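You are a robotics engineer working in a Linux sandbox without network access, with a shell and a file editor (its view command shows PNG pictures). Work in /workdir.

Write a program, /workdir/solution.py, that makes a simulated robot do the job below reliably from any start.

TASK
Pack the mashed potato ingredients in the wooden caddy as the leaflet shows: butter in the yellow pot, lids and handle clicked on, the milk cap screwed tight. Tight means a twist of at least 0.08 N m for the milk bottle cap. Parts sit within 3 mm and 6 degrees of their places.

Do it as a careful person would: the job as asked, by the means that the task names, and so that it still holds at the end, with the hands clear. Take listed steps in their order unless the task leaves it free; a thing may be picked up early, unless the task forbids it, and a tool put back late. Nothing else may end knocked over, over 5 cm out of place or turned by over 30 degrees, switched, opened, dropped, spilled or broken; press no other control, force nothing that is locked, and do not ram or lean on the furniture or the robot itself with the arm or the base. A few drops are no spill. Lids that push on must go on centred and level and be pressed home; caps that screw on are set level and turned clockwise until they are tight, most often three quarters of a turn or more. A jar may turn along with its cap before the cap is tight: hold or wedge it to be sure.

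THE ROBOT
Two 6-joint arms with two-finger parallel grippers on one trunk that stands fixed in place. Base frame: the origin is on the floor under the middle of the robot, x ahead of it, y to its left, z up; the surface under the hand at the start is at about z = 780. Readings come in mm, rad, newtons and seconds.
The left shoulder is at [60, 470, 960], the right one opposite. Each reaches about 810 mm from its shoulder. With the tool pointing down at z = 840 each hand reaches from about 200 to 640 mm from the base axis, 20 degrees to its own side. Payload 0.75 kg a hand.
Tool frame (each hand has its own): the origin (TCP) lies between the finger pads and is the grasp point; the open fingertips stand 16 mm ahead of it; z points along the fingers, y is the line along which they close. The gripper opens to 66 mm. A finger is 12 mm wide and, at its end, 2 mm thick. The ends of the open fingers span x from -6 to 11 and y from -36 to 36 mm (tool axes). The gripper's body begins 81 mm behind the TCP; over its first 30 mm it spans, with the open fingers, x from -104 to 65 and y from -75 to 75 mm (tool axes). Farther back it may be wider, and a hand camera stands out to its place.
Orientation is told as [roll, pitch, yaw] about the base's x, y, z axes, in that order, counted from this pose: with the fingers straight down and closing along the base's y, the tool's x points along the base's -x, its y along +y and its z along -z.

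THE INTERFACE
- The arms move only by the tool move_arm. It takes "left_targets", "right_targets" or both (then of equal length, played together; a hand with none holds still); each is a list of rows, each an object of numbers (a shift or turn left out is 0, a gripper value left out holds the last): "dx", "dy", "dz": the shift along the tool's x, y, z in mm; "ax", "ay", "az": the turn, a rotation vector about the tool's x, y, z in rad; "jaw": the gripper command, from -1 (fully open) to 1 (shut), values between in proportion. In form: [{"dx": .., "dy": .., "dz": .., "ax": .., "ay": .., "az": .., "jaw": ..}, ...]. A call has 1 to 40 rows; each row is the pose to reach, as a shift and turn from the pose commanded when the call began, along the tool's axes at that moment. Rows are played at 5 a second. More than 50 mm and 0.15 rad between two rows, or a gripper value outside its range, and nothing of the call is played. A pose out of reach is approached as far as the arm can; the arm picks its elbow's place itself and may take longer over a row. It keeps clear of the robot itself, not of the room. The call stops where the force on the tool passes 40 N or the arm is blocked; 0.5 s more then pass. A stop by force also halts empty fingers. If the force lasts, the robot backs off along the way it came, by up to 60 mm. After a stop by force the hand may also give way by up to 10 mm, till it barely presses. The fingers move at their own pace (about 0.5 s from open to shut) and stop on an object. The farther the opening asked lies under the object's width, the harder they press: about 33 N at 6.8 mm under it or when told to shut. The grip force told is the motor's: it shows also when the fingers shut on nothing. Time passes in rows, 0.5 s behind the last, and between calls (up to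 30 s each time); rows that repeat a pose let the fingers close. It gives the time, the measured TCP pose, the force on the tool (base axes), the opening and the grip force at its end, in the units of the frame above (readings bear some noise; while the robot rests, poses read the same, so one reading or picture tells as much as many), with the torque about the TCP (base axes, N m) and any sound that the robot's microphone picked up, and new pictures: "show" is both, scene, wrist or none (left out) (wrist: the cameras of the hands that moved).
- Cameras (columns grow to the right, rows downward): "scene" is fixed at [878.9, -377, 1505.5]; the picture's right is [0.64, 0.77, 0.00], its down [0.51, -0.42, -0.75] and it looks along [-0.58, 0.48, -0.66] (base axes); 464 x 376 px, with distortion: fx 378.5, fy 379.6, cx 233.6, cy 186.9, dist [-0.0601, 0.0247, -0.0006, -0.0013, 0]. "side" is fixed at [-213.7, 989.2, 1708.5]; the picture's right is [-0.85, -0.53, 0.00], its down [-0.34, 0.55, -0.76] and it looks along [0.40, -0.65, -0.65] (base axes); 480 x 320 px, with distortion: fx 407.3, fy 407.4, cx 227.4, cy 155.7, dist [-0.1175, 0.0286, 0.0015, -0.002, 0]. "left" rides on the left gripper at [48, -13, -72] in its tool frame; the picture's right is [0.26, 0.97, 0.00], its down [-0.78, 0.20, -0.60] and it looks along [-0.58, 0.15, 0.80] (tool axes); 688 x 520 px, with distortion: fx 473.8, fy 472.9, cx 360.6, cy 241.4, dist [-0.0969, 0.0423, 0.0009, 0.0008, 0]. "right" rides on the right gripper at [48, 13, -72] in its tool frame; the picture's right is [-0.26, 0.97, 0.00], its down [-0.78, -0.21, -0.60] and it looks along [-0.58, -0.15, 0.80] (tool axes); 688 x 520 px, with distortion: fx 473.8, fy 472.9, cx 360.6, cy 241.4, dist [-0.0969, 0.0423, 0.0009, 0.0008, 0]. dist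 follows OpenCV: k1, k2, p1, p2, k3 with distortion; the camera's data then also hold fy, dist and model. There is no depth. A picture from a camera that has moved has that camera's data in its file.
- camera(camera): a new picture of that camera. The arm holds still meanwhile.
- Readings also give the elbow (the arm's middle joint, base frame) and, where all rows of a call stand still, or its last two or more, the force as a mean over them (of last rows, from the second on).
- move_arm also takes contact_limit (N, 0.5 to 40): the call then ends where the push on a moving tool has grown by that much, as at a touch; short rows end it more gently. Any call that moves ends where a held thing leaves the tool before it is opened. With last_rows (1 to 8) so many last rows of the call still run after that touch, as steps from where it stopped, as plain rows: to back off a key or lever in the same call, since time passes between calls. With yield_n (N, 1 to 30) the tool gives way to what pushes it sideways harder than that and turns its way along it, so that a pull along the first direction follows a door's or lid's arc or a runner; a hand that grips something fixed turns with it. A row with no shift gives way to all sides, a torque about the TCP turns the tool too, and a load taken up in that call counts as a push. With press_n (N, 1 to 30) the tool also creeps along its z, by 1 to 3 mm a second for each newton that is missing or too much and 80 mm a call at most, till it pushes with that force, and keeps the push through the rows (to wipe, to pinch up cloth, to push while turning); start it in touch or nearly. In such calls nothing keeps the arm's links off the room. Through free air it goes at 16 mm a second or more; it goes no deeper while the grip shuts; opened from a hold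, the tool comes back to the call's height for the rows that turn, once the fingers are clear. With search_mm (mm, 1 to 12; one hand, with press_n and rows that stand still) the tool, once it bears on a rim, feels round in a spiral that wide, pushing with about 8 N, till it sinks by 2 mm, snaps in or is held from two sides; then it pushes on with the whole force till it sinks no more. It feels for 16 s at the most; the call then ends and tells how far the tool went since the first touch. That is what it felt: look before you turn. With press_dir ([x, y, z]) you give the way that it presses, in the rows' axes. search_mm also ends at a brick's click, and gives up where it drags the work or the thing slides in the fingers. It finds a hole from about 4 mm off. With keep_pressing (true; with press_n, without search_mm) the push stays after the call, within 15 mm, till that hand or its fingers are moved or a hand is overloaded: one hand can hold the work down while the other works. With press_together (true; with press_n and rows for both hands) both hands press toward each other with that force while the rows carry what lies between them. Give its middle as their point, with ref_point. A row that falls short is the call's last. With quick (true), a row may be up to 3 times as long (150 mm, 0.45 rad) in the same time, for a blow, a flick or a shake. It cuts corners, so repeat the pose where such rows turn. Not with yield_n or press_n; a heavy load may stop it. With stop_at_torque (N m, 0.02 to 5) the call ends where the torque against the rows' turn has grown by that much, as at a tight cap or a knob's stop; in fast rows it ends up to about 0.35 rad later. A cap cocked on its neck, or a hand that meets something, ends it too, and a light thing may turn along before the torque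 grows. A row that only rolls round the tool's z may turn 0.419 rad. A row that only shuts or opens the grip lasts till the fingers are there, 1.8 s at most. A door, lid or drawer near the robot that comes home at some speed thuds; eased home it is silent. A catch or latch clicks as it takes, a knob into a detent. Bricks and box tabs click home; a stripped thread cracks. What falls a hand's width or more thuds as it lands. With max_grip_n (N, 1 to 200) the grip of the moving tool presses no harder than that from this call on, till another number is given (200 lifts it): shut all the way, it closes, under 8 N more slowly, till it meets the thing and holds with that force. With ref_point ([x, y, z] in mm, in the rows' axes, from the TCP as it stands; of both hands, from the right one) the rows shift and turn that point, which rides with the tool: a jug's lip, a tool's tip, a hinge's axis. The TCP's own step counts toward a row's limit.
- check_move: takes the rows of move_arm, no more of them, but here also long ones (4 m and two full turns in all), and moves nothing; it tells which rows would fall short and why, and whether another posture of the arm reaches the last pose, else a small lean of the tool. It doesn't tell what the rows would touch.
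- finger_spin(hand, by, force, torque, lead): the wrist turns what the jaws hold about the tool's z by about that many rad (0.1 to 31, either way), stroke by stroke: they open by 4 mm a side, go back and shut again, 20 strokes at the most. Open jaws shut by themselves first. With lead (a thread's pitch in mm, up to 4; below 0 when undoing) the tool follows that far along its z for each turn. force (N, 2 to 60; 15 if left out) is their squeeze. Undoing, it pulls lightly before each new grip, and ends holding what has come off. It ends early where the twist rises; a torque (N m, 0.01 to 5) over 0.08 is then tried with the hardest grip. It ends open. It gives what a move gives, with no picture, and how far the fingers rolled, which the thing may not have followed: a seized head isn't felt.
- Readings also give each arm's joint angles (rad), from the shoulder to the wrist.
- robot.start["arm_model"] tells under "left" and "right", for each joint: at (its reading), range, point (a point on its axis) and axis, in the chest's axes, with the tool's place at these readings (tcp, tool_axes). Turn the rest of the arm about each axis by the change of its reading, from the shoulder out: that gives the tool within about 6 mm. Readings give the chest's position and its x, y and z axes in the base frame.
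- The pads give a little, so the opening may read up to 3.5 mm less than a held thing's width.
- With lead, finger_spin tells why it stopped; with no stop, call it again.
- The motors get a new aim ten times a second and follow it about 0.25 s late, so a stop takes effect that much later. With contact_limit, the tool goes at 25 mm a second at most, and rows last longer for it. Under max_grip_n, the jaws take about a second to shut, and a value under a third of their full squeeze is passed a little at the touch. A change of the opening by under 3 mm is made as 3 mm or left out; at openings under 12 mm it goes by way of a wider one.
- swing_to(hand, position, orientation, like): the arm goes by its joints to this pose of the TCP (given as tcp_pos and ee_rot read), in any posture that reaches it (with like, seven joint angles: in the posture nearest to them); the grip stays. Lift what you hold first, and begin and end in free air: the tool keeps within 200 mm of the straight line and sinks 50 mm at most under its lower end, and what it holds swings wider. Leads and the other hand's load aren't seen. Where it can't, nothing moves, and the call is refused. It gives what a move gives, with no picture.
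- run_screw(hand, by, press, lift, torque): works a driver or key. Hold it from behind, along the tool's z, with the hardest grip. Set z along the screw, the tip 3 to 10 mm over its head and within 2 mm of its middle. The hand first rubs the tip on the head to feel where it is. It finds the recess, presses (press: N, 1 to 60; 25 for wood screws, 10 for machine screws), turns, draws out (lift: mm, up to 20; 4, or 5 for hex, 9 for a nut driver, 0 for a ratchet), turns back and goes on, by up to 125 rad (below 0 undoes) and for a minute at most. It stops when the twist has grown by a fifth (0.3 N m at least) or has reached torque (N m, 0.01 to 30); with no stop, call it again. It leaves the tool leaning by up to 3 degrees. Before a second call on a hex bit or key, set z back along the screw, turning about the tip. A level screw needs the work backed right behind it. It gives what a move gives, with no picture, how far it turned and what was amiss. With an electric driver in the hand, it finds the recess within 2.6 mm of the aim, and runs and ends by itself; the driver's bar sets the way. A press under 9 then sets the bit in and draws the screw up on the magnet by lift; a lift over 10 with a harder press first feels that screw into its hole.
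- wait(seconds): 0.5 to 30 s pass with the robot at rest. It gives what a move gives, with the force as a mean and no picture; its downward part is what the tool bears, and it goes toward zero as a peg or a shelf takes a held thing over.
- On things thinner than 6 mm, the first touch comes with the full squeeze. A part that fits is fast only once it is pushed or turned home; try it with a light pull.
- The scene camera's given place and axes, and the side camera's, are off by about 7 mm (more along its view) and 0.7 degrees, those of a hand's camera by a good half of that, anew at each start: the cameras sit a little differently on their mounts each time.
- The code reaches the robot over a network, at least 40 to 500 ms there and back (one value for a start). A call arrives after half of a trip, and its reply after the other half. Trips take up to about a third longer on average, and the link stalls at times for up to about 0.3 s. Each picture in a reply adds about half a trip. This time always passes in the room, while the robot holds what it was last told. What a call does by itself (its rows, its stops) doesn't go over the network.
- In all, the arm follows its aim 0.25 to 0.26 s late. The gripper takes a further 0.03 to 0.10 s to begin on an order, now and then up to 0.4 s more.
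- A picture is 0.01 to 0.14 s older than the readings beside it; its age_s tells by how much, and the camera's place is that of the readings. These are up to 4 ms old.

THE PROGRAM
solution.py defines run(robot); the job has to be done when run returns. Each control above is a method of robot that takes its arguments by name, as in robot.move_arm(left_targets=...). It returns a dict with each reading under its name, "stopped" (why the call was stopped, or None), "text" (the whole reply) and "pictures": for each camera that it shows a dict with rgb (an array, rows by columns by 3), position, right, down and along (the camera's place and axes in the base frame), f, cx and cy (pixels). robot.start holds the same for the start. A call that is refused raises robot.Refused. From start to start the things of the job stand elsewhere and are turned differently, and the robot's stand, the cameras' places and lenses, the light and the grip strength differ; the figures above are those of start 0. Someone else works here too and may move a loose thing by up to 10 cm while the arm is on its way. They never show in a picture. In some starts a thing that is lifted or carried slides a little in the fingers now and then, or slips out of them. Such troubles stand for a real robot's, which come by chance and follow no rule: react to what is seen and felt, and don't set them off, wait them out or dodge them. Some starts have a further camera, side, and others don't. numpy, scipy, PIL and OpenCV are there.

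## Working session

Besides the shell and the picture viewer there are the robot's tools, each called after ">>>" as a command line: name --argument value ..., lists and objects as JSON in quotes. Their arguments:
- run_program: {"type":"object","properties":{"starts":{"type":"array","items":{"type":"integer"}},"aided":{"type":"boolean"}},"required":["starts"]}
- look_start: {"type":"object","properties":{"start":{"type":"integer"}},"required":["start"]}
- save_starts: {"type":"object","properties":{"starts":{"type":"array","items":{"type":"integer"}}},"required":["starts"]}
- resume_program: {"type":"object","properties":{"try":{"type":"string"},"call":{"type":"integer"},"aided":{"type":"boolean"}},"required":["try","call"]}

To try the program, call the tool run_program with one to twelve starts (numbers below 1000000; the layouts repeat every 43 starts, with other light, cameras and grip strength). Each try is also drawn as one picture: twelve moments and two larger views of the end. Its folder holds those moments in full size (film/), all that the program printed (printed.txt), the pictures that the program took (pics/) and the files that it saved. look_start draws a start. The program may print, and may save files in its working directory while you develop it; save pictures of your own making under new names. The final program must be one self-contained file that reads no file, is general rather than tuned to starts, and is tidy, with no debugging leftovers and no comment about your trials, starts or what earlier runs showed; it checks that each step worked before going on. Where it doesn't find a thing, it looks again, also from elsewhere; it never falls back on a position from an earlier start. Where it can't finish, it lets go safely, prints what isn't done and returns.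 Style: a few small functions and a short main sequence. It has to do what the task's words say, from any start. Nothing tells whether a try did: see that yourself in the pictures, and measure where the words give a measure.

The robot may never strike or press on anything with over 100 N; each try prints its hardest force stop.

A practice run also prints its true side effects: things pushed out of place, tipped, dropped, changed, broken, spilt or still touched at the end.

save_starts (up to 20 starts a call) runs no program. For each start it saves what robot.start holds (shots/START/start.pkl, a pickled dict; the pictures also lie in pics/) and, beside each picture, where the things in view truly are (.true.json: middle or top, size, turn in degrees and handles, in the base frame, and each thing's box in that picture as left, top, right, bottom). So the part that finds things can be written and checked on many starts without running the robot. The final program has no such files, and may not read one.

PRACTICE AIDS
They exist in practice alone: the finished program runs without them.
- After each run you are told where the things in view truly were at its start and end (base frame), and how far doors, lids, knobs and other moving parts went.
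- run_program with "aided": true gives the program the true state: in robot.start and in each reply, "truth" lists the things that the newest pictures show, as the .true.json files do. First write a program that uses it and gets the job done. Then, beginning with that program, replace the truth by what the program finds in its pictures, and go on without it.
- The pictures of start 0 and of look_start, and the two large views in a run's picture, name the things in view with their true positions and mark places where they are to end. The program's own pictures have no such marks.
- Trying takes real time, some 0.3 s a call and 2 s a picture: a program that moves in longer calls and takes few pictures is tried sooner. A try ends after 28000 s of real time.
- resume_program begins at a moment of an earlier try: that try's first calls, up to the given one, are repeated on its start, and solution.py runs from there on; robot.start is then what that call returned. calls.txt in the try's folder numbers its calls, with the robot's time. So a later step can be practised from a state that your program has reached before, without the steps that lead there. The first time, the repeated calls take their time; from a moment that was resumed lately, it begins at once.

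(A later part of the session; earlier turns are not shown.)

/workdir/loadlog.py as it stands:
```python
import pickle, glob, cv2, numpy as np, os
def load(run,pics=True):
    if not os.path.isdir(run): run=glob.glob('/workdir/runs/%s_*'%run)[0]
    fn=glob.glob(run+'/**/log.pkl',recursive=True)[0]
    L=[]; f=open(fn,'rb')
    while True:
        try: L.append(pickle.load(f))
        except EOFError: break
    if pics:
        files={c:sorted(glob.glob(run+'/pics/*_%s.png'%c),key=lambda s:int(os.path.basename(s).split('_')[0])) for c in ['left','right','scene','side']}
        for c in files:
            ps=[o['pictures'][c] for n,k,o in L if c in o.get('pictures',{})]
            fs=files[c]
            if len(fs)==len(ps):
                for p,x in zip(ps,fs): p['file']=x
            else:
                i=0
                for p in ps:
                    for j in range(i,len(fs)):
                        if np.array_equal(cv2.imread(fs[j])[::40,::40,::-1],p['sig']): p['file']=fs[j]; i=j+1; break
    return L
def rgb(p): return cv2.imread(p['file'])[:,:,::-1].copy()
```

View /workdir/runs/046_start34/film.png

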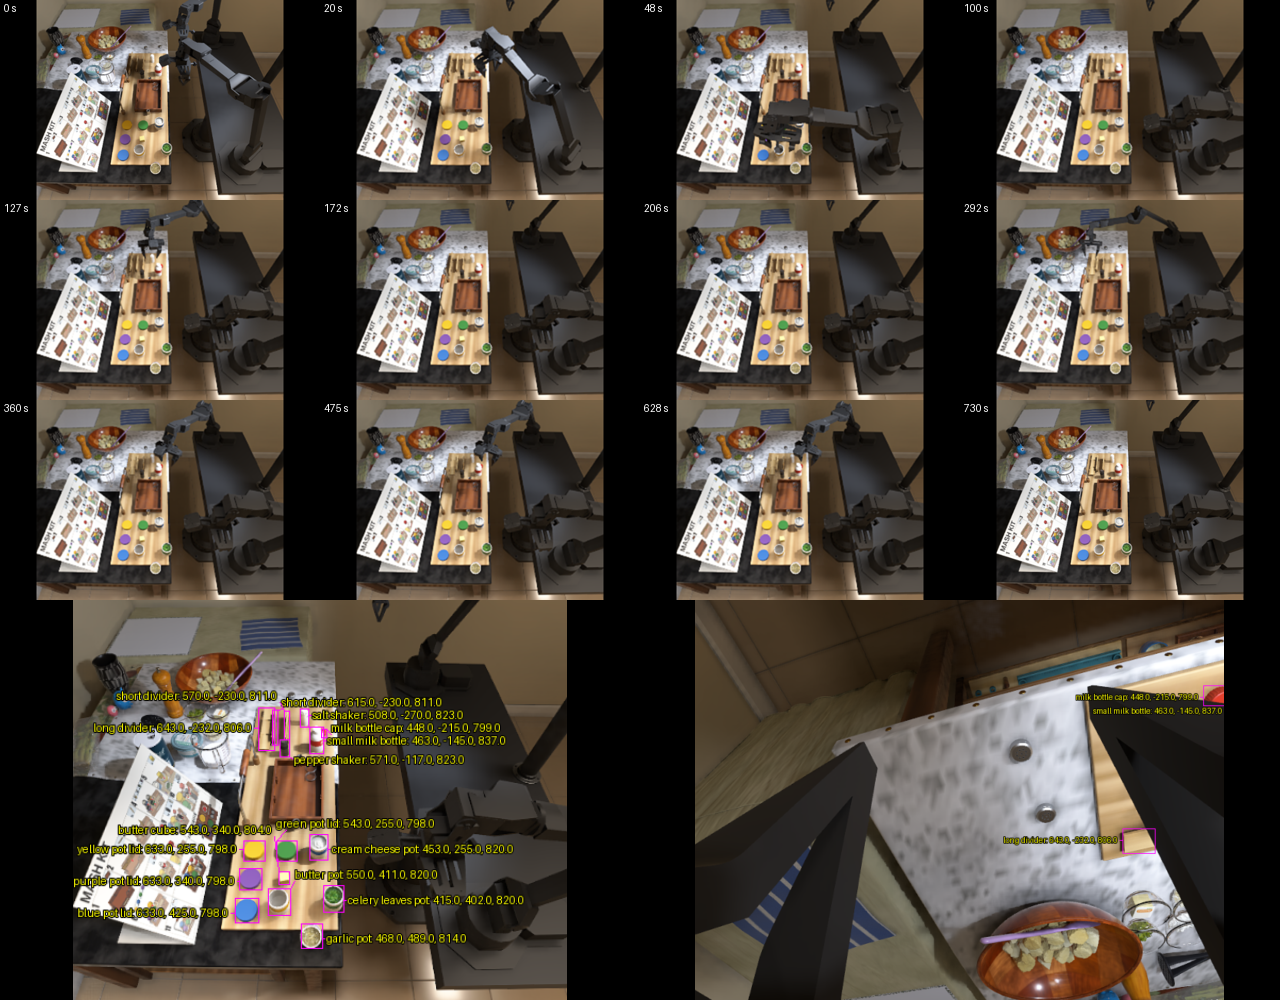

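View /workdir/runs/046_start32/film.png

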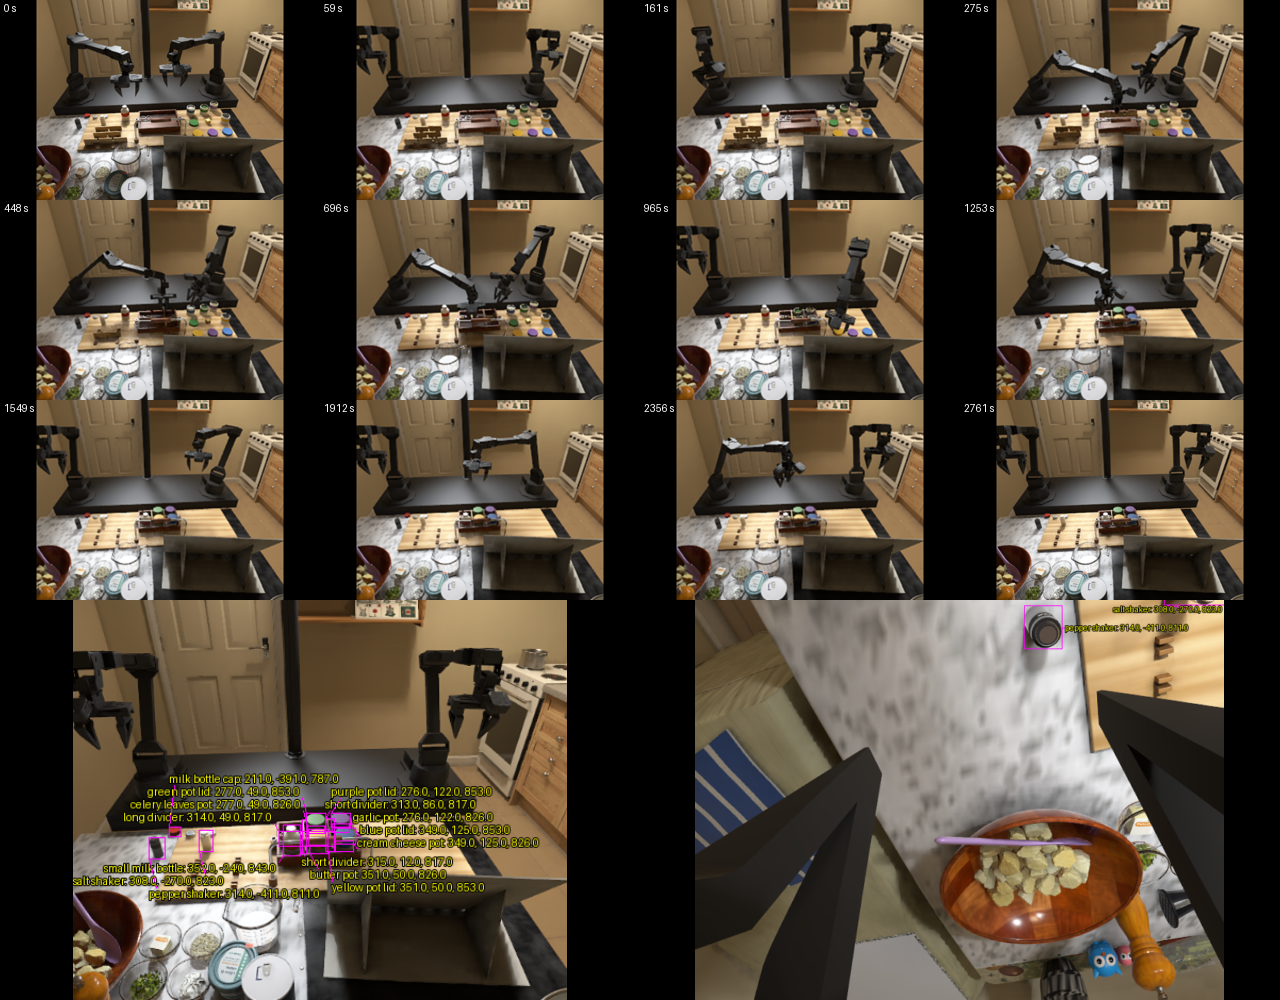

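```bash
cd /workdir; head -c 3000 runs/046_start34/calls.txt; echo; wc -l runs/046_start34/calls.txt runs/046_start32/calls.txt; ls runs/046_start34/pics | tr '\n' ' '; cat mont.py; cat devlog.py; cat t_c.py; cat t_d.py; cat build.sh final.sh
```

```text
1 5.3 s move_arm
2 10.0 s move_arm
3 14.8 s move_arm
4 15.7 s move_arm
5 19.1 s move_arm
6 19.9 s move_arm
7 27.4 s move_arm
8 30.6 s move_arm
9 31.5 s move_arm
10 37.3 s move_arm
11 38.1 s move_arm
12 42.5 s move_arm
13 43.4 s move_arm
14 47.2 s move_arm
15 48.0 s move_arm
16 50.8 s move_arm
17 51.7 s move_arm
18 56.7 s move_arm
19 57.5 s move_arm
20 60.9 s move_arm
21 61.8 s move_arm
22 65.6 s move_arm
23 66.4 s move_arm
24 100.1 s move_arm
25 105.0 s move_arm
26 105.9 s move_arm
27 109.5 s move_arm
28 110.4 s move_arm
29 117.6 s move_arm
30 120.3 s move_arm
31 121.1 s move_arm
32 126.5 s move_arm
33 127.4 s move_arm
34 131.8 s move_arm
35 132.7 s move_arm
36 136.5 s move_arm
37 137.3 s move_arm
38 140.1 s move_arm
39 141.0 s move_arm
40 145.9 s move_arm
41 146.8 s move_arm
42 150.2 s move_arm
43 151.0 s move_arm
44 154.6 s move_arm
45 155.4 s move_arm
46 172.4 s move_arm
47 173.7 s move_arm
48 180.0 s move_arm
49 182.3 s move_arm
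50 183.2 s move_arm
51 187.7 s move_arm
52 188.5 s move_arm
53 195.5 s move_arm
54 196.4 s move_arm
55 202.7 s move_arm
56 204.6 s move_arm
57 205.8 s move_arm
58 212.1 s move_arm
59 213.8 s move_arm
60 214.6 s move_arm
61 218.6 s move_arm
62 219.5 s move_arm
63 225.5 s move_arm
64 226.4 s move_arm
65 262.5 s move_arm
66 264.2 s move_arm
67 265.4 s move_arm
68 271.6 s move_arm
69 272.4 s move_arm
70 274.9 s move_arm
71 276.3 s move_arm
72 278.6 s move_arm
73 280.1 s move_arm
74 281.5 s move_arm
75 283.0 s move_arm
76 284.5 s move_arm
77 285.9 s move_arm
78 287.4 s move_arm
79 290.4 s move_arm
80 292.1 s move_arm
81 298.4 s move_arm
82 301.7 s move_arm
83 302.6 s move_arm
84 322.0 s move_arm
85 327.0 s move_arm
86 327.9 s move_arm
87 331.7 s move_arm
88 332.5 s move_arm
89 335.0 s move_arm
90 339.8 s move_arm
91 340.7 s move_arm
92 360.4 s move_arm
93 365.4 s move_arm
94 366.2 s move_arm
95 369.9 s move_arm
96 370.7 s move_arm
97 373.2 s move_arm
98 378.0 s move_arm
99 378.9 s move_arm
100 398.2 s move_arm
101 403.1 s move_arm
102 404.0 s move_arm
103 407.7 s move_arm
104 408.6 s move_arm
105 411.0 s move_arm
106 415.9 s move_arm
107 416.7 s move_arm
108 436.7 s move_arm
109 441.7 s move_arm
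110 442.6 s move_arm
111 446.2 s move_arm
112 447.1 s move_arm
113 449.6 s move_arm
114 454.4 s move_arm
115 455.3 s move_arm
116 474.8 s move_arm
117 479.7 s move_arm
118 480.6 s move_arm
119 484.3 s move_arm
120 485.1 s move_arm
121 487.6 s move_arm
122 492.5 s move_arm
123 493.4 s move_arm
124 513.5 s move_arm
125 518.5 s move_arm
126 519.3 s move_arm
127 523.0 s move_arm
128 523.9 s move_arm
129 526.4 s move_arm
130 531.3 s move_arm
131 532.1 s move_arm
132 551.9 s move_arm
133 556.8 s move_arm
134 557.7 s move_arm
135 561.3 s move_arm
136 562.2 s move_arm
137 564.6 s move_arm
138 569.6 s move_arm
139 570.4 s move_arm
140 590.2 s move_arm
141 595.2 s move_arm
142 596.0 s move_arm
143 599.7 s move_arm
144 600.5 s move_arm
145 602.9 s move_arm
146 607.8 s move_arm
147 608.6 s move_arm
148 628.4 s move_arm
149 633.4 s move_arm
150
  172 runs/046_start34/calls.txt
 1050 runs/046_start32/calls.txt
 1222 total
000_left.json 000_left.png 000_right.json 000_right.png 000_scene.json 000_scene.png 000_side.json 000_side.png 006_left.json 006_left.png 008_left.json 008_left.png 013_left.json 013_left.png 016_left.json 016_left.png 019_left.json 019_left.png 021_left.json 021_left.png 024_left.json 024_left.png 027_left.json 027_left.png 029_left.json 029_left.png 032_left.json 032_left.png 036_right.json 036_right.png 039_right.json 039_right.png 043_right.json 043_right.png 046_right.json 046_right.png 048_right.json 048_right.png 051_right.json 051_right.png 053_right.json 053_right.png 056_right.json 056_right.png 058_right.json 058_right.png 061_right.json 061_right.png 068_right.json 068_right.png 070_right.json 070_right.png 073_right.json 073_right.png 080_left.json 080_left.png 083_left.json 083_left.png 085_left.json 085_left.png 091_right.json 091_right.png 107_right.json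 107_right.png 111_right.json 111_right.png 113_right.json 113_right.png 117_right.json 117_right.png 121_right.json 121_right.png 123_right.json 123_right.png 126_right.json 126_right.png 130_right.json 130_right.png 132_right.json 132_right.png 135_right.json 135_right.png 139_right.json 139_right.png 141_right.json 141_right.png 144_right.json 144_right.png 148_right.json 148_right.png 150_right.json 150_right.png 153_right.json 153_right.png 157_right.json 157_right.png 159_right.json 159_right.png 162_right.json 162_right.png 166_right.json 166_right.png 168_right.json 168_right.png 171_right.json 171_right.png 175_right.json 175_right.png 177_right.json 177_right.png 180_right.json 180_right.png 184_right.json 184_right.png 186_right.json 186_right.png 189_right.json 189_right.png 193_right.json 193_right.png 195_right.json 195_right.png 198_right.json 198_right.png 202_right.json 202_right.png 204_right.json 204_right.png 207_right.json 207_right.png import sys, cv2, numpy as np
def mont(files,out,cols=3,scale=1.0,labels=None):
    ims=[cv2.imread(f) if isinstance(f,str) else f for f in files]
    h=max(i.shape[0] for i in ims); w=max(i.shape[1] for i in ims)
    rows=(len(ims)+cols-1)//cols
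    M=np.zeros((rows*h,cols*w,3),np.uint8)
    for k,i in enumerate(ims):
        r,c=divmod(k,cols); i=i.copy()
        if labels: cv2.putText(i,str(labels[k]),(5,18),0,0.6,(0,255,255),2)
        M[r*h:r*h+i.shape[0],c*w:c*w+i.shape[1]]=i
    if scale!=1: M=cv2.resize(M,None,fx=scale,fy=scale,interpolation=cv2.INTER_CUBIC if scale>1 else cv2.INTER_AREA)
    cv2.imwrite(out,M)
if __name__=='__main__':
    mont(sys.argv[4:],sys.argv[1],int(sys.argv[2]),float(sys.argv[3]),[f[-22:] for f in sys.argv[4:]])
import pickle, time, resource, numpy as np
import builtins
def print(*a, **k):
    with open('dev.txt', 'a') as f: builtins.print(*a, **k, file=f)
    if str(a[0]).startswith(('Given', 'The caddy', 'wall')): builtins.print(*a, **k)
class Logged:
    def __init__(s,robot):
        s._r=robot; s.Refused=robot.Refused; s.start=robot.start; s._f=open('log.pkl','wb'); s._put("start",{},robot.start); s.n=0; s.n0=0; s.waited=0; s.t0=time.time(); s.limit=globals().get("WALL",3600); s.start0=robot.start
    def _put(s,name,kw,o):
        d={k:v for k,v in o.items() if k!='pictures'}
        d['pictures']={c:{**{k:v for k,v in p.items() if k!='rgb'},'sig':p['rgb'][::40,::40].copy()} for c,p in o.get('pictures',{}).items()}
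        pickle.dump((name,kw,d),s._f); s._f.flush()
    def note(s,**kw):
        pickle.dump(('note',kw,{}),s._f); s._f.flush()
    def __getattr__(s,name):
        f=getattr(s._r,name)
        def call(**kw):
            t=time.time(); o=f(**kw); o['wall']=time.time()-t; s.waited+=o['wall']; s.n+=1; s._put(name,kw,o)
            if time.time()-s.t0>s.limit: raise KeyboardInterrupt('wall limit')
            return o
        return call


class Light:
    def __init__(s, v):
        for k in ('pose', 'mount', 'gap', 'quality', 'items'):
            if hasattr(v, k): setattr(s, k, getattr(v, k))


def dev_start(robot):
    np.set_printoptions(suppress=True, precision=2, linewidth=200)
    robot = Logged(robot); snap = Arm.snap; robot.views = []
    def keep(arm):
        if robot.views:
            for k, (w, d) in enumerate(robot.views[:-3]):
                if isinstance(w, View): robot.views[k] = (Light(w), d)
        v = snap(arm); robot.views.append((v, dict(hand=arm.hand, q=arm.joints, call=robot.n, tag=getattr(robot, 'tag', None) if 'tag' in robot.__dict__ else None, tool=arm.tool, held=arm.held and arm.held.name, grasp=arm.grasp))); return v
    Arm.snap = keep
    return robot


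def dev_end(robot, bench):
    print('wall %.0f waited %.0f cpu %.0f MB %.0f calls %d' % (time.time() - robot.t0, robot.waited, time.process_time(), resource.getrusage(0).ru_maxrss / 1e3, robot.n))
    out = [dict(d, pose=v.pose, mount=v.mount, gap=v.gap, quality=getattr(v, "quality", None), items=getattr(v, "items", [])) for v, d in robot.views]
    pickle.dump((out, [(a.base, a.errors, a.mount, a.sightings) for a in bench.arms]), open('views.pkl', 'wb'))


def save(robot, bench, label):
    P = bench.parts
    bench.extra = bench.caddy.pose, [p.packed for p in P], 0
    state = dict(start={k: v for k, v in robot.start0.items()}, parts=[p.pose for p in P], extra=getattr(bench, 'extra', None),
                 arms=[{k: (P.index(v) if k == 'held' and v else v) for k, v in vars(a).items() if k not in ('robot', 'reply', 'other', 'view')} for a in bench.arms])
    pickle.dump(state, open('ck_%s_%d.pkl' % (label.replace(' ', '_'), robot.n + robot.n0), 'wb'))


def restore(robot, run, call):
    import glob
    state = pickle.load(open(glob.glob('/workdir/runs/%s*/ck_*_%d.pkl' % (run, call))[0], 'rb'))
    now, robot.start = robot.start, state['start']
    robot.start0, robot.n0 = state['start'], call
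    bench = Bench(robot)
    for p, T in zip(bench.parts, state['parts']): p.pose = T
    for a, d in zip(bench.arms, state['arms']):
        d.pop('play', 0); d.pop('heard', 0); vars(a).update(d); a.held = None if d['held'] is None else bench.parts[d['held']]
        if a.hand + '_tcp_pos' in now: a.read(now)
    if state['extra']:
        bench.caddy.pose, packed, _ = state['extra']
        for p, k in zip(bench.parts, packed): p.packed = k
    if abs(np.linalg.svd(bench.caddy.pose[:3, :3])[1] - 1).max() > 1e-9:
        bench.caddy.pose = levelled(bench.caddy.pose, 0)
        for p in bench.parts:
            if p.packed: p.pose = p.goal
    for a in bench.arms: a.view.mount = a.mount
    return bench


def truth_of(reply, origin):
    return {t['name']: (np.array(t['centre']) - origin, t['tilt'], t['yaw']) for t in reply.get('truth', [])}


def state(arm, goal, label=''):
    r = arm.reply; h = arm.hand
    print('   %-8s' % label, np.round(to_twist(inverse(goal) @ arm.tool @ arm.grasp) * [1, 1, 1, 57, 57, 57], 1), 'F', np.round(r[h + '_force']), 'gap %.1f' % arm.gap, ' '.join(l for l in r['text'].split('\n') if not l.startswith(('left', 'right', 'time', 'chest', 'truth')))[:200])


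def log_moves(robot):
    play = Arm.play; robot.moves = []
    def logged(arm, path, *a, **k):
        start, lag = arm.joints, arm.lag
        ok = play(arm, path, *a, **k)
        robot.moves.append((arm.hand, start, lag, np.array(path), arm.joints, k, arm.held and arm.held.name, arm.reply['time']))
        pickle.dump(robot.moves, open('moves.pkl', 'wb'))
        return ok
    Arm.play = logged


def true_of(arm, name, origin):
    return [(np.array(t['centre']) - origin, t['tilt'], t['yaw']) for t in arm.reply.get('truth', []) if t['name'] == name]


DEG = np.array([1, 1, 1, 57.3, 57.3, 57.3])


def fmt(v):
    return '[' + ' '.join('%.1f' % x for x in v) + ']'


def note(view, label, part, fit, guess=None):
    guess = part.pose if guess is None else guess
    if label: print('    %s %s q%.2f n%d' % (label, part.name, fit.quality, fit.count), fmt(to_twist(inverse(pose(guess[:3, 3])) @ fit.pose @ inverse(pose(axes=guess[:3, :3]))) * DEG))
    view.items = getattr(view, 'items', []) + [(part.name, fit.pose)]


def extra(arm):
    r = arm.reply
    return ' | '.join(l for l in r['text'].split('\n') if not l.startswith(('left_', 'right_', 'left joints', 'right joints', 'time', 'chest', 'truth')))[:250]


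def tell(label, twist, arm):
    print('   ', label, fmt(np.array(twist) * DEG), 'F', fmt(arm.reply[arm.hand + '_force']), 'gap %.1f' % arm.gap, extra(arm))


def at(label, arm, goal):
    T = arm.tool @ arm.grasp
    tell(label, to_twist(inverse(pose(goal[:3, 3])) @ T @ inverse(pose(axes=levelled(T, 0)[:3, :3]))), arm)


TRUE_NAMES = {'yellow pot': 'butter pot', 'green pot': 'celery leaves pot', 'blue pot': 'cream cheese pot', 'purple pot': 'garlic pot', 'butter': 'butter cube', 'milk bottle': 'small milk bottle', 'milk cap': 'milk bottle cap', 'salt': 'salt shaker', 'pepper': 'pepper shaker'}


def truth(bench, part):
    T = bench.arms[0].reply.get('truth', [])
    L = [t for t in T if t['name'] == 'long divider']
    name = TRUE_NAMES.get(part.name, part.name.replace(' lid', ' pot lid'))
    for t in T:
        if t['name'] == name and L:
            a = np.radians((L[0]['yaw'] + 180) % 180 - 90)
            c = turn(-a * Z) @ (np.array(t['centre']) - L[0]['centre'])
            print('    TRUE', part.name, fmt([c[0], c[1], t['foot_top_z'][0] - 792, t['foot_top_z'][1] - 792]), 'tilt', t['tilt'])


def yaws(arm):
    r = arm.call([{}], show='scene')
    T = {t['name']: t for t in r.get('truth', [])}
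    print('     ', *['%s %s z%s yaw %s tilt %s;' % (n[-6:], T[n]['centre'][:2], T[n]['foot_top_z'][0] - 792, T[n]['yaw'], T[n]['tilt']) for n in ('small milk bottle', 'milk bottle cap') if n in T])


WALL = 7500
real_run, real_pack = run, pack


def run(robot):
    global pack, Bench
    robot = dev_start(robot); bench = Bench(robot); Bench = lambda robot: bench
    def pack(bench, part, *a):
        if not part.packed: save(robot, bench, part.name)
        real_pack(bench, part, *a)
    try:
        real_run(robot)
    finally:
        dev_end(robot, bench)


CK = '037_start3', 72, 1
GROW = (0.35 + 0.65 * SHARES) * SWAY


def v1(part, near, far, roll=0.08):
    middle = (near + far) / 2
    if not part.slots[0] and middle > 35:
        return (0, 0, 41, 0, 41), (0, 0, 28, 0, 29), SWAY * (1.2, 2.5, 0, 2.5, 0), 0
    if near > 21:
        return (-1, 0, 25, 0, 30), (1, 0, 12, 0, 26), GROW * (0, 7, 0, 0, 0), roll
    if far > 21:
        return (1.5, 0, min(near, 16), 0, min(far, 26)), (1.5, 0, 12, 0, 9), GROW * (0, 0, 0, 9, 0), roll * 0.7
    return (0, 0, near, 0, far), (0, 0, -6, 0, -6), SWAY * (0, 2, 0, 2, 0), 0


def v2(part, near, far, roll=0.06):
    middle = (near + far) / 2
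    if not part.slots[0] and middle > 35:
        return (0, 0, 41, 0, 41), (0, 0, 26, 0, 27), SWAY * (1.2, 2.5, 0, 2.5, 0), 0
    if near > 21 or far > 21:
        C = (0.35 + 0.65 * SHARES) * np.cos(7 * np.pi * SHARES)
        return (0, 0, min(near, 26), 0, min(far, 28)), (0, 0, 7, 0, 7), GROW * (0, 6, 0, 6, 0) + C * (2, 2, 0, -2, 0), roll
    return (0, 0, near, 0, far), (0, 0, -6, 0, -6), SWAY * (0, 2, 0, 2, 0), 0


VARIANTS = {'v1': v1, 'v1flat': partial(v1, roll=0), 'v2': v2}


def trial(bench, arm, part, move):
    out = []
    for attempt in range(9):
        if not watch(bench, arm, arm.other):
            observe(bench, arm.other, part, 0.6 * np.cos(2 * attempt)); out.append('?')
            continue
        goal = min(spins(part.goal, np.pi), key=lambda T: T[:3, 0] @ (T - arm.base)[:3, 3])
        now = inverse(goal) @ arm.tool @ arm.grasp
        flip = pose(axes=turn(np.pi * (now[0, 0] < 0) * Z))
        ends = apply(now @ flip, np.outer([part.half, -part.half], X))
        out.append('(%.0f|%.0f,%.0f|%.0f,%.0f)' % (ends[0, 0] - part.half, *ends[0, 1:], *ends[1, 1:]))
        if ends[:, 2].max() < 5:
            break
        start, end, wander, roll = move(part, *ends[:, 2])
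        rub(arm, lambda *numbers: goal @ askew(part, *numbers) @ pose(axes=turn(roll * X)) @ flip, start, end, wander)
    return out, goal @ flip


def run(robot):
    robot = dev_start(robot); bench = restore(robot, *CK[:2]); part = bench.parts[CK[2]]
    try:
        carry, direct = plan(bench, part)
        arm = take(bench, part, carry); lift_to(bench, arm, carry.end); observe(bench, arm.other, part, 0)
        g0 = None
        for k in range(12):
            name = list(VARIANTS)[k % len(VARIANTS)]
            c0 = bench.caddy.pose
            out, goal = trial(bench, arm, part, VARIANTS[name])
            g0 = arm.grasp if g0 is None else g0
            print('RES', name, len(out) - 1, ' '.join(out), 'drift', fmt((to_twist(inverse(c0) @ bench.caddy.pose) * DEG)[[0, 1, 5]]), 'pivot', fmt((to_twist(inverse(g0) @ arm.grasp) * DEG)[[0, 2, 4]]))
            drift = levelled(bench.caddy.pose, 0)
            if strides(np.eye(4), drift, 8, 0.06) > 1:
                arm.reach(inverse(drift) @ arm.tool, 2); move_caddy(bench, np.eye(4)); watch(bench, arm, arm.other)
                goal = inverse(drift) @ goal; goal = bench.caddy.pose @ goal
            bring(arm, goal, 50)
    finally:
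        dev_end(robot, bench)
#!/bin/bash
cd /workdir
if [ -n "$1" ]; then cat src/*.py devlog.py "$@" > solution.py; else cat src/*.py > solution.py; fi
cat src/*.py > lib.py
python3 -m py_compile solution.py && wc -l solution.py
#!/bin/bash
# builds the final solution.py (no dev lines) and lists names that are used only once
cd /workdir
cat src/*.py | grep -v '# dev$' > ${1:-solution.py}
python3 - ${1:-solution.py} <<'PY'
import ast,sys,re,collections,builtins
src=open(sys.argv[1]).read(); t=ast.parse(src)
load=collections.Counter(); store=set()
for n in ast.walk(t):
    if isinstance(n,ast.Name): (load.update([n.id]) if isinstance(n.ctx,ast.Load) else store.add(n.id))
    elif isinstance(n,ast.Attribute): (load.update([n.attr]) if isinstance(n.ctx,ast.Load) else store.add(n.attr))
    elif isinstance(n,(ast.FunctionDef,ast.ClassDef)): store.add(n.name)
    elif isinstance(n,ast.alias): store.add(n.asname or n.name)
    elif isinstance(n,ast.arg): store.add(n.arg)
    elif isinstance(n,ast.ExceptHandler) and n.name: store.add(n.name)
print('unused',sorted(s for s in store if not load[s] and not s.startswith('_')))
print('undefined',sorted({n.id for n in ast.walk(t) if isinstance(n,ast.Name)}-store-set(dir(builtins))))
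L=src.split('\n'); print(len(L),'lines, longest',max(map(len,L)))
F=sorted(((n.end_lineno-n.lineno+1,n.name) for n in ast.walk(t) if isinstance(n,ast.FunctionDef)),reverse=True); print(len(F),F[:5])
PY
```

```bash
cd /workdir; P=runs/046_start34/pics; python3 mont.py v/a.png 2 1 $P/091_right.png $P/107_right.png $P/111_right.png $P/113_right.png; sed -n 60,84p runs/046_start34/calls.txt | tr '\n' ';'
```

```text
60 214.6 s move_arm;61 218.6 s move_arm;62 219.5 s move_arm;63 225.5 s move_arm;64 226.4 s move_arm;65 262.5 s move_arm;66 264.2 s move_arm;67 265.4 s move_arm;68 271.6 s move_arm;69 272.4 s move_arm;70 274.9 s move_arm;71 276.3 s move_arm;72 278.6 s move_arm;73 280.1 s move_arm;74 281.5 s move_arm;75 283.0 s move_arm;76 284.5 s move_arm;77 285.9 s move_arm;78 287.4 s move_arm;79 290.4 s move_arm;80 292.1 s move_arm;81 298.4 s move_arm;82 301.7 s move_arm;83 302.6 s move_arm;84 322.0 s move_arm;
```

View /workdir/v/a.png

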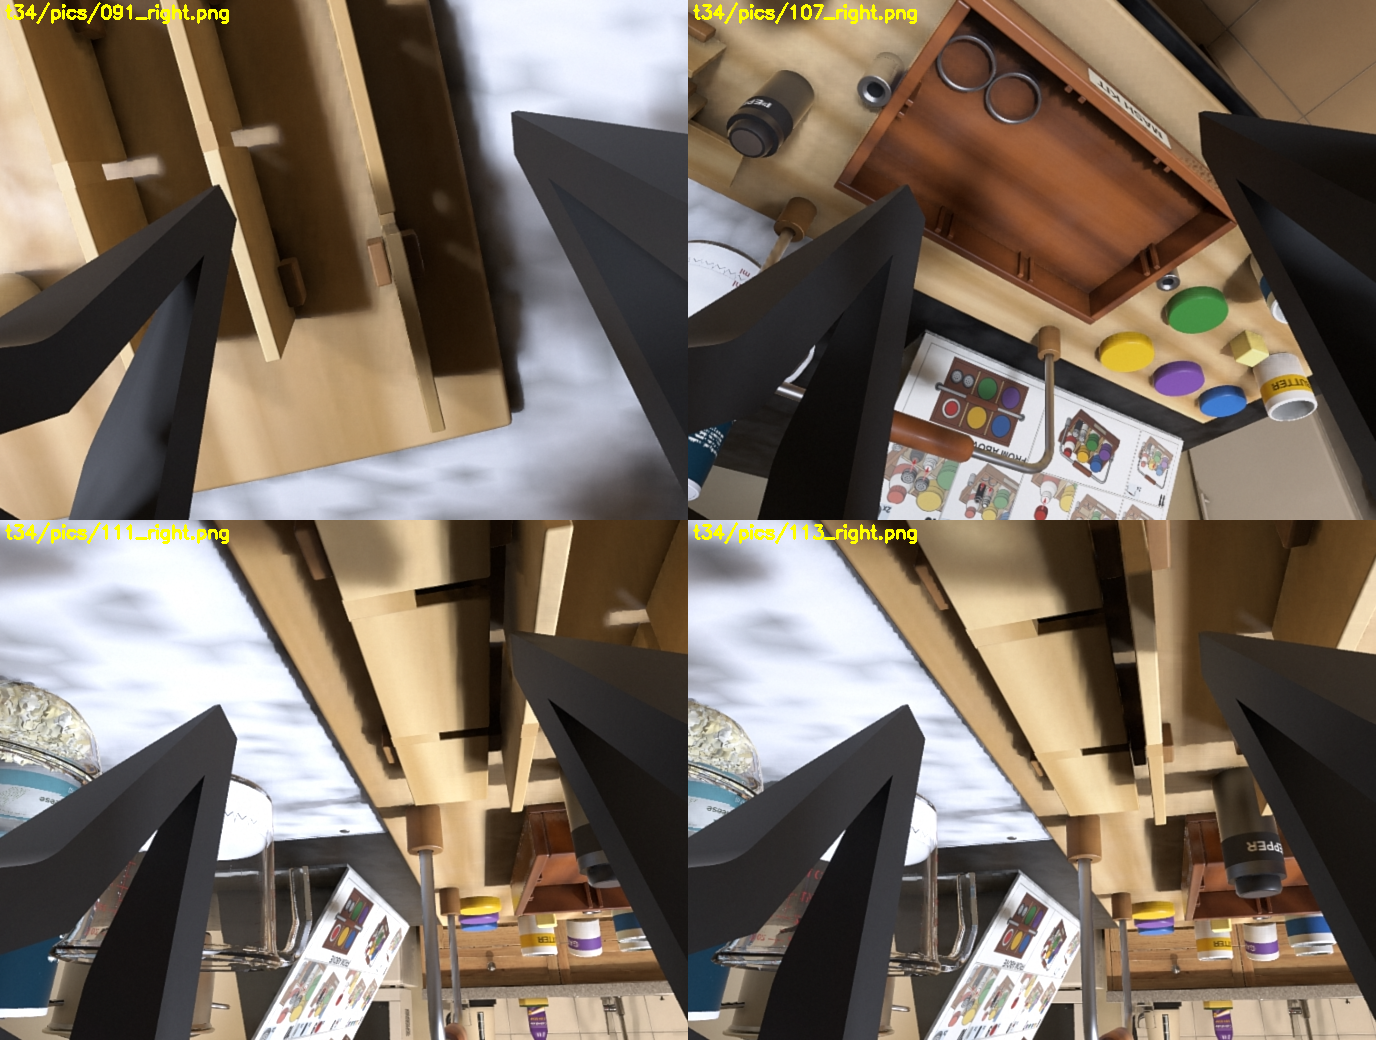

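```bash
cd /workdir; cat pl.py; cat off.py; cat sp.py; cat s2.py; ls shots | tr '\n' ' '; ls runs/046_start32/pics | grep png | tail -230 | head -60 | tr '\n' ' '
```

```text
from dv import *
import sys,time,tr
def bench_for(r,s,found=True):
    d=rundir(r); L=loadlog.load(d); _,A=pickle.load(open(d+'/views.pkl','rb'))
    class R: start=L[0][2]
    for p in R.start['pictures'].values(): p['rgb']=np.zeros((520,688,3),np.uint8)
    b=Bench(R)
    for a,(base,e,m,sg) in zip(b.arms,A): a.base,a.errors,a.mount,a.sightings=base,e,m,sg
    F=pickle.load(open('v/found%d.pkl'%s,'rb'))
    for p in b.parts:
        if isinstance(p,Round): p.pose=F[p.name]
    return b
if __name__=='__main__':
  for r,s in [x for x in SETS if str(x[1]) in sys.argv[1:] or len(sys.argv)<2]:
    b=bench_for(r,s); out=[]; t=time.time()
    for p in b.parts:
        txt=p.name[0]+p.name.split()[-1][:3]
        for k in range(3):
            t1=time.time(); c,direct=plan(b,p)
            if c.grip is None: txt+=' NONE'; p.pose=p.goal; break
            txt+=' %s%.1f t%d'%(c.arm.hand[0],c.cost,np.degrees(np.arccos(-(c.end@c.grip)[2,2])))+('(%.0fs)'%(time.time()-t1) if time.time()-t1>3 else ''); p.pose=c.end
            if direct: break
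            txt+=' ->(%d,%d)'%tuple(c.end[:2,3])
        out.append(txt); p.packed=True
    print(s,tr.origin(s)[:2],'%.0fs'%(time.time()-t),'; '.join(out),flush=True)
"""offline bench at a given call of a run (parts from the last checkpoint before it)"""
from dv import *
import re
def bench_at(r,call):
    d=rundir(r); L=loadlog.load(d,False)
    f=max((f for f in glob.glob(d+'/ck_*') if int(re.findall(r'(\d+)\.pkl',f)[0])<=call),key=lambda f:int(re.findall(r'(\d+)\.pkl',f)[0]))
    st=pickle.load(open(f,'rb'))
    class R: start=st['start']; Refused=Exception
    b=Bench(R)
    for p,T in zip(b.parts,st['parts']): p.pose=T
    for a,dd in zip(b.arms,st['arms']):
        vars(a).update(dd); a.held=None; a.read(L[call][2]); a.view.mount=a.mount
    b.caddy.pose,packed,_=st['extra']
    for p,k in zip(b.parts,packed): p.packed=k
    b.views=pickle.load(open(d+'/views.pkl','rb'))[0]; b.L=L
    return b
"""sp.py RUN call part : replay spot"""
from off import *
import sys
def view_at(r,call):
    d=rundir(r); out,_=pickle.load(open(d+'/views.pkl','rb')); L=loadlog.load(d)
    o=[o for o in out if o['call']>=call][0]
    p=L[o['call']][2]['pictures'][o['hand']]; p['rgb']=loadlog.rgb(p); v=View(p,o['mount'],o['gap']); v.pose=o['pose']; return v,o
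if __name__=='__main__':
    r='041_start52'; b=bench_at(r,94); v,o=view_at(r,94); part=b.parts[0]
    T=o['items'][0][1]
    # recover guess
    for x,y in ((-102,75),(-102,50),(-102,100)):
        G=pose([x,y,0],turn(np.pi/2*Z))
        print(x,y,np.round((T-G)[:3,3],1))
    G=pose([-102,75,0],turn(np.pi/2*Z))
    doubt = part.rest_doubt(G, 3) + spread(0, 0, 1.5, 0, 0, 0)
    fit=Search(part.shape,G,doubt,[v],b.obstacles(part))
    print(fit.quality,fit.count,np.round((fit.pose-G)[:3,3],1), np.round(to_twist(inverse(G)@fit.pose)*[1,1,1,57,57,57],1))
    ims=[draw(v,[(part.shape,G,(255,0,255))],1,r=12)[::-1,::-1].copy(),draw(v,[(part.shape,fit.pose,(255,0,255))],1,r=12)[::-1,::-1].copy()]
    mont(ims,'v/a.png',2,1,['guess','fit'])
"""s2.py RUN call [call..]: overlays for the views taken at (or just after) these calls; or RUN name:label"""
from dv import *
import sys
d=rundir(sys.argv[1]); out,_=pickle.load(open(d+'/views.pkl','rb')); L=loadlog.load(d); K={p.name:p for p in kit()}
def view(o):
    p=L[o['call']][2]['pictures'][o['hand']]; p['rgb']=loadlog.rgb(p); v=View(p,o['mount'],o['gap']); v.pose=o['pose']; return v
sel=[]
for a in sys.argv[2:]:
    if a.lstrip('-').isdigit(): sel.append(out[int(a)] if int(a)<0 else [o for o in out if o['call']>=int(a)][0])
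    else: sel+=[o for o in out if any(n==a for n,T in o['items'])]
ims=[]; sc=2 if len(sel)==1 else 1
for o in sel[:9]:
    items=[(K[n].shape,T,(255,0,255) if n!='caddy' else (0,255,0)) for n,T in o['items']]
    ims.append(draw(view(o),items,sc,r=9 if sc==2 else 12)[::-1,::-1].copy())
mont(ims,'v/a.png',min(len(ims),2 if len(ims)<5 else 3),1 if len(ims)<5 else .67,[o['call'] for o in sel])
print(len(sel))
0 1 10 11 12 13 14 15 16 17 18 19 2 20 21 22 23 24 25 26 27 28 29 3 4 5 6 7 8 9 117_left.png 120_left.png 127_left.png 131_left.png 133_left.png 142_right.png 152_left.png 154_left.png 160_left.png 162_left.png 169_left.png 171_left.png 177_left.png 179_left.png 183_left.png 186_left.png 194_right.png 204_left.png 208_left.png 212_left.png 215_left.png 222_left.png 225_left.png 230_left.png 233_left.png 237_left.png 241_left.png 245_left.png 248_left.png 250_left.png 259_left.png 269_left.png 276_left.png 279_left.png 287_left.png 296_left.png 299_left.png 307_left.png 316_left.png 319_left.png 326_left.png 333_left.png 336_left.png 347_left.png 360_left.png 363_left.png 372_left.png 395_left.png 399_left.png 408_left.png 424_left.png 429_left.png 440_left.png 459_left.png 462_left.png 468_left.png 486_left.png 490_right.png 501_right.png 514_right.png 
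```

>>> save_starts --starts '[30,31,32,33,34,35,36,37,38,39,40,41]'

```text
shots/30: start.pkl, pics/000_scene.true.json, pics/000_right.true.json, pics/000_left.true.json, pics/000_side.true.json
shots/31: start.pkl, pics/000_scene.true.json, pics/000_right.true.json, pics/000_left.true.json, pics/000_side.true.json
shots/32: start.pkl, pics/000_scene.true.json, pics/000_right.true.json, pics/000_left.true.json, pics/000_side.true.json
shots/33: start.pkl, pics/000_scene.true.json, pics/000_right.true.json, pics/000_left.true.json, pics/000_side.true.json
shots/34: start.pkl, pics/000_scene.true.json, pics/000_right.true.json, pics/000_left.true.json, pics/000_side.true.json
shots/35: start.pkl, pics/000_scene.true.json, pics/000_right.true.json, pics/000_left.true.json, pics/000_side.true.json
shots/36: start.pkl, pics/000_scene.true.json, pics/000_right.true.json, pics/000_left.true.json, pics/000_side.true.json
shots/37: start.pkl, pics/000_scene.true.json, pics/000_right.true.json, pics/000_left.true.json, pics/000_side.true.json
shots/38: start.pkl, pics/000_scene.true.json, pics/000_right.true.json, pics/000_left.true.json, pics/000_side.true.json
shots/39: start.pkl, pics/000_scene.true.json, pics/000_right.true.json, pics/000_left.true.json, pics/000_side.true.json
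shots/40: start.pkl, pics/000_scene.true.json, pics/000_right.true.json, pics/000_left.true.json, pics/000_side.true.json
shots/41: start.pkl, pics/000_scene.true.json, pics/000_right.true.json, pics/000_left.true.json, pics/000_side.true.json
```

```bash
cd /workdir; cat tr.py; cat dv.py; nproc; free -g; ls runs/046_start32/pics | grep png | tail -172 | head -40 | tr '\n' ' '
```

```text
import json,glob,numpy as np,collections
def truth(s):
    d={}
    for f in sorted(glob.glob('/workdir/shots/%d/pics/*.true.json'%s)):
        for t in json.load(open(f))['things']:
            d[(t['name'],tuple(t['centre']))]=t
    return list(d.values())
NOM={'cream cheese pot':(-67,205),'celery leaves pot':(-67,290),'garlic pot':(-67,375),'green pot lid':(23,205),'butter cube':(23,290),'butter pot':(23,375),'yellow pot lid':(113,205),'purple pot lid':(113,290),'blue pot lid':(113,375),'small milk bottle':(-57,-195),'milk bottle cap':(-72,-265),'salt shaker':(-12,-320),'pepper shaker':(-12,-382)}
def origin(s):
    return np.array([t for t in truth(s) if t['name']=='long divider'][0]['centre'])+[-142,280,-19]
if __name__=='__main__':
  for s in range(30):
    T=truth(s); o=origin(s); out=[]
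    for t in T:
        c=np.array(t['centre'])-o
        if t['name'] in NOM and (np.hypot(*(c[:2]-NOM[t['name']]))>30 or t['tilt']>3): out.append('%s(%d,%d,%d%s)'%(t['name'].replace('small ','').replace(' pot lid','L').replace('milk bottle cap','cap').split()[0][:7],*c,' t%d'%t['tilt'] if t['tilt'] else ''))
    print(s,o[:2].astype(int),' '.join(out))
import pickle, glob, numpy as np, cv2
from lib import *
import loadlog
from mont import mont
np.set_printoptions(suppress=True,precision=2,linewidth=170)
def rundir(r): return glob.glob('/workdir/runs/%s*'%r)[0]
def draw(v,items,sc=2,im=None,hide=True,bodies=(),r=11):
    if im is None: im=cv2.resize((255*(v.rgb[:,:,::-1]/255.)**0.75).astype(np.uint8),None,fx=sc,fy=sc,interpolation=cv2.INTER_CUBIC)
    for it in items:
        shape,T=it[:2]; col=it[2] if len(it)>2 else (0,255,0)
        E=shape.edges(apply(inverse(T),v.pose[:3,3])); P=apply(T,E[:,:3])
        P=P[v.sees(P,[(shape,T)]+list(bodies))] if hide else P[v.frames(apply(inverse(v.pose),P))]
        for u in (v.pixels(apply(inverse(v.pose),P))+.5)*sc-.5:
            cv2.circle(im,tuple((u*16).round().astype(int)),r,col,-1,cv2.LINE_AA,4)
    return im
def crop(v,im,p,half,sc=2):
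    u=((v.pixels(apply(inverse(v.pose),np.array([p],float)))[0]+.5)*sc).astype(int)
    im=cv2.copyMakeBorder(im,*[half+2000]*4,cv2.BORDER_CONSTANT)
    u=np.clip(u,-1990,3000)+2000
    return im[u[1]:u[1]+2*half,u[0]:u[0]+2*half]
def ray(v,uv):
    K=np.array([[v.focal[0],0,v.centre[0]],[0,v.focal[1],v.centre[1]],[0,0,1]])
    x=cv2.undistortPoints(np.array(uv,float).reshape(1,1,2),K,v.lens)[0,0]
    return v.pose[:3,3],v.pose[:3,:3]@unit(np.array([*x,1]))
def onplane(v,uv,axis,val):
    o,d=ray(v,uv); return o+d*(val-o[axis])/d[axis]
def tri(obs):
    A=0;b=0
    for v,uv in obs:
        o,d=ray(v,uv); M=np.eye(3)-np.outer(d,d); A=A+M; b=b+M@o
    return np.linalg.solve(A,b)
def views(r):
    d=rundir(r); out,_=pickle.load(open(d+'/views.pkl','rb')); L=loadlog.load(d); V=[]
    for o in out:
        p=L[o['call']][2]['pictures'][o['hand']]; p['rgb']=loadlog.rgb(p); v=View(p,o['mount'],o['gap']); v.pose=o['pose']; v.info=o; v.file=p['file']; V.append(v)
    return V
def ortho(v,T,xr,yr,sc=4,step=10,gam=0.6):
    """rectify the picture on the plane z=0 of frame T, with a labelled grid"""
    xs=np.arange(xr[0],xr[1],1/sc); ys=np.arange(yr[1],yr[0],-1/sc)
    G=np.stack([*np.meshgrid(xs,ys),np.zeros((len(ys),len(xs)))],-1)
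    uv=v.pixels(apply(inverse(v.pose)@T,G)).astype(np.float32)
    im=(255*(cv2.remap(v.rgb[:,:,::-1].copy(),uv,None,cv2.INTER_CUBIC)/255.)**gam).astype(np.uint8); o=im.copy()
    for x in range(int(np.ceil(xr[0]/step))*step,xr[1],step):
        u=int((x-xr[0])*sc); cv2.line(o,(u,0),(u,len(ys)),(255,255,0),1)
    for y in range(int(np.ceil(yr[0]/step))*step,yr[1],step):
        u=int((yr[1]-y)*sc); cv2.line(o,(0,u),(len(xs),u),(255,255,0),1)
    im=cv2.addWeighted(im,.75,o,.25,0)
    for x in range(int(np.ceil(xr[0]/step))*step,xr[1],step): cv2.putText(im,str(x),(int((x-xr[0])*sc)-10,len(ys)-4),0,.38,(0,255,255),1)
    for y in range(int(np.ceil(yr[0]/step))*step,yr[1],step): cv2.putText(im,str(y),(1,int((yr[1]-y)*sc)+4),0,.38,(0,255,255),1)
    return im
def stack(v,p,half,sc):
    """crop around a world point, upright, returns image and mapping"""
    u=v.pixels(apply(inverse(v.pose),np.array([p],float)))[0]
    return u
def zoom(v,p,half,sc,items=(),gam=0.8):
    im=cv2.resize((255*(v.rgb[:,:,::-1]/255.)**gam).astype(np.uint8),None,fx=sc,fy=sc,interpolation=cv2.INTER_CUBIC)
    if items: im=draw(v,items,sc,im,r=14)
    return crop(v,im,p,half,sc)[::-1,::-1].copy()
def pfit(make,p,insts,widths=(4,3,2,1.5,1,1),verbose=True,dof=(0,1)):
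    """make(p)->Shape; insts: list of [T,views,bodies]; fits p and the poses' dof"""
    keys=list(p); p=dict(p); p0=dict(p)
    for w in widths:
        n=len(keys); N=n+len(dof)*len(insts); H=np.eye(N)*0.05; g=np.zeros(N); sh=make(p); alt=[make({**p,k:p[k]+.01}) for k in keys]; ms=[]
        for i,(T,vs,bodies) in enumerate(insts):
            for v in vs:
                eye=apply(inverse(T),v.pose[:3,3]); E=sh.edges(eye); seen=v.sees(apply(T,E[:,:3]),[(sh,T)]+bodies)
                if seen.sum()<5: continue
                own=inverse(v.pose)@T; uv,nr=v.outline(own,E[seen]); off,st=v.steps(uv,nr,int(2+1.8*w))
                mer=np.minimum(st/.1,1)**2*np.exp(-.5*(off/w)**2); k=np.arange(len(uv)),mer.argmax(1); r=off[k]; m=mer[k]; ms.append(m)
                J=np.zeros((len(uv),N))
                for j,s2 in enumerate(alt):
                    E2=s2.edges(eye)
                    if len(E2)==len(E): J[:,j]=((v.pixels(apply(own,E2[seen,:3]))-uv)*nr).sum(1)*100
                for j,d in enumerate(dof):
                    e=1e-2 if d<3 else 1e-4
                    J[:,n+i*len(dof)+j]=((v.pixels(apply(own@from_twist(np.eye(6)[d]*e),E[seen,:3]))-uv)*nr).sum(1)/e
                Wt=J.T*m/(w*w+2*r*r); H+=Wt@J; g+=Wt@r
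        x=np.linalg.solve(H+np.eye(N)*.3,g)
        for j,k in enumerate(keys): p[k]+=x[j]
        for i,it in enumerate(insts):
            t=np.zeros(6); t[list(dof)]=x[n+i*len(dof):n+(i+1)*len(dof)]; it[0]=it[0]@from_twist(t)
    sd=np.sqrt(np.diag(np.linalg.inv(H)))
    if verbose: print(' '.join('%s=%.1f(%.1f)'%(k,p[k],sd[j]) for j,k in enumerate(keys)),'q=%.2f'%np.concatenate(ms).mean())
    return p
import tr
NAMES={'butter pot':'yellow pot','celery leaves pot':'green pot','cream cheese pot':'blue pot','garlic pot':'purple pot','butter cube':'butter','yellow pot lid':'yellow lid','green pot lid':'green lid','blue pot lid':'blue lid','purple pot lid':'purple lid','small milk bottle':'milk bottle','milk bottle cap':'milk cap','salt shaker':'salt','pepper shaker':'pepper'}
def true_parts(s):
    o=tr.origin(s%43); return {NAMES[t['name']]:(np.array(t['centre'])-o,t['tilt'],t['yaw'],t['foot_top_z'][0]-792) for t in tr.truth(s%43) if t['name'] in NAMES}
SETS=[('011_start3',3)]+[('012_start%d'%s,s) for s in(0,4,9,15,16,20,22,27)]+[('009_start6',6),('009_start14',14)]
2
               total        used        free      shared  buff/cache   available
Mem:               3           0           3           0           0           3
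Swap:              0           0           0
501_right.png 514_right.png 517_right.png 535_right.png 554_right.png 558_right.png 560_right.png 562_right.png 566_right.png 568_right.png 570_right.png 572_right.png 574_right.png 576_right.png 578_right.png 580_right.png 583_right.png 602_right.png 621_right.png 624_right.png 626_right.png 628_right.png 633_right.png 635_right.png 637_right.png 639_right.png 641_right.png 643_right.png 645_right.png 647_right.png 651_left.png 653_left.png 655_left.png 657_left.png 659_left.png 661_left.png 664_left.png 666_left.png 671_right.png 674_right.png 
```

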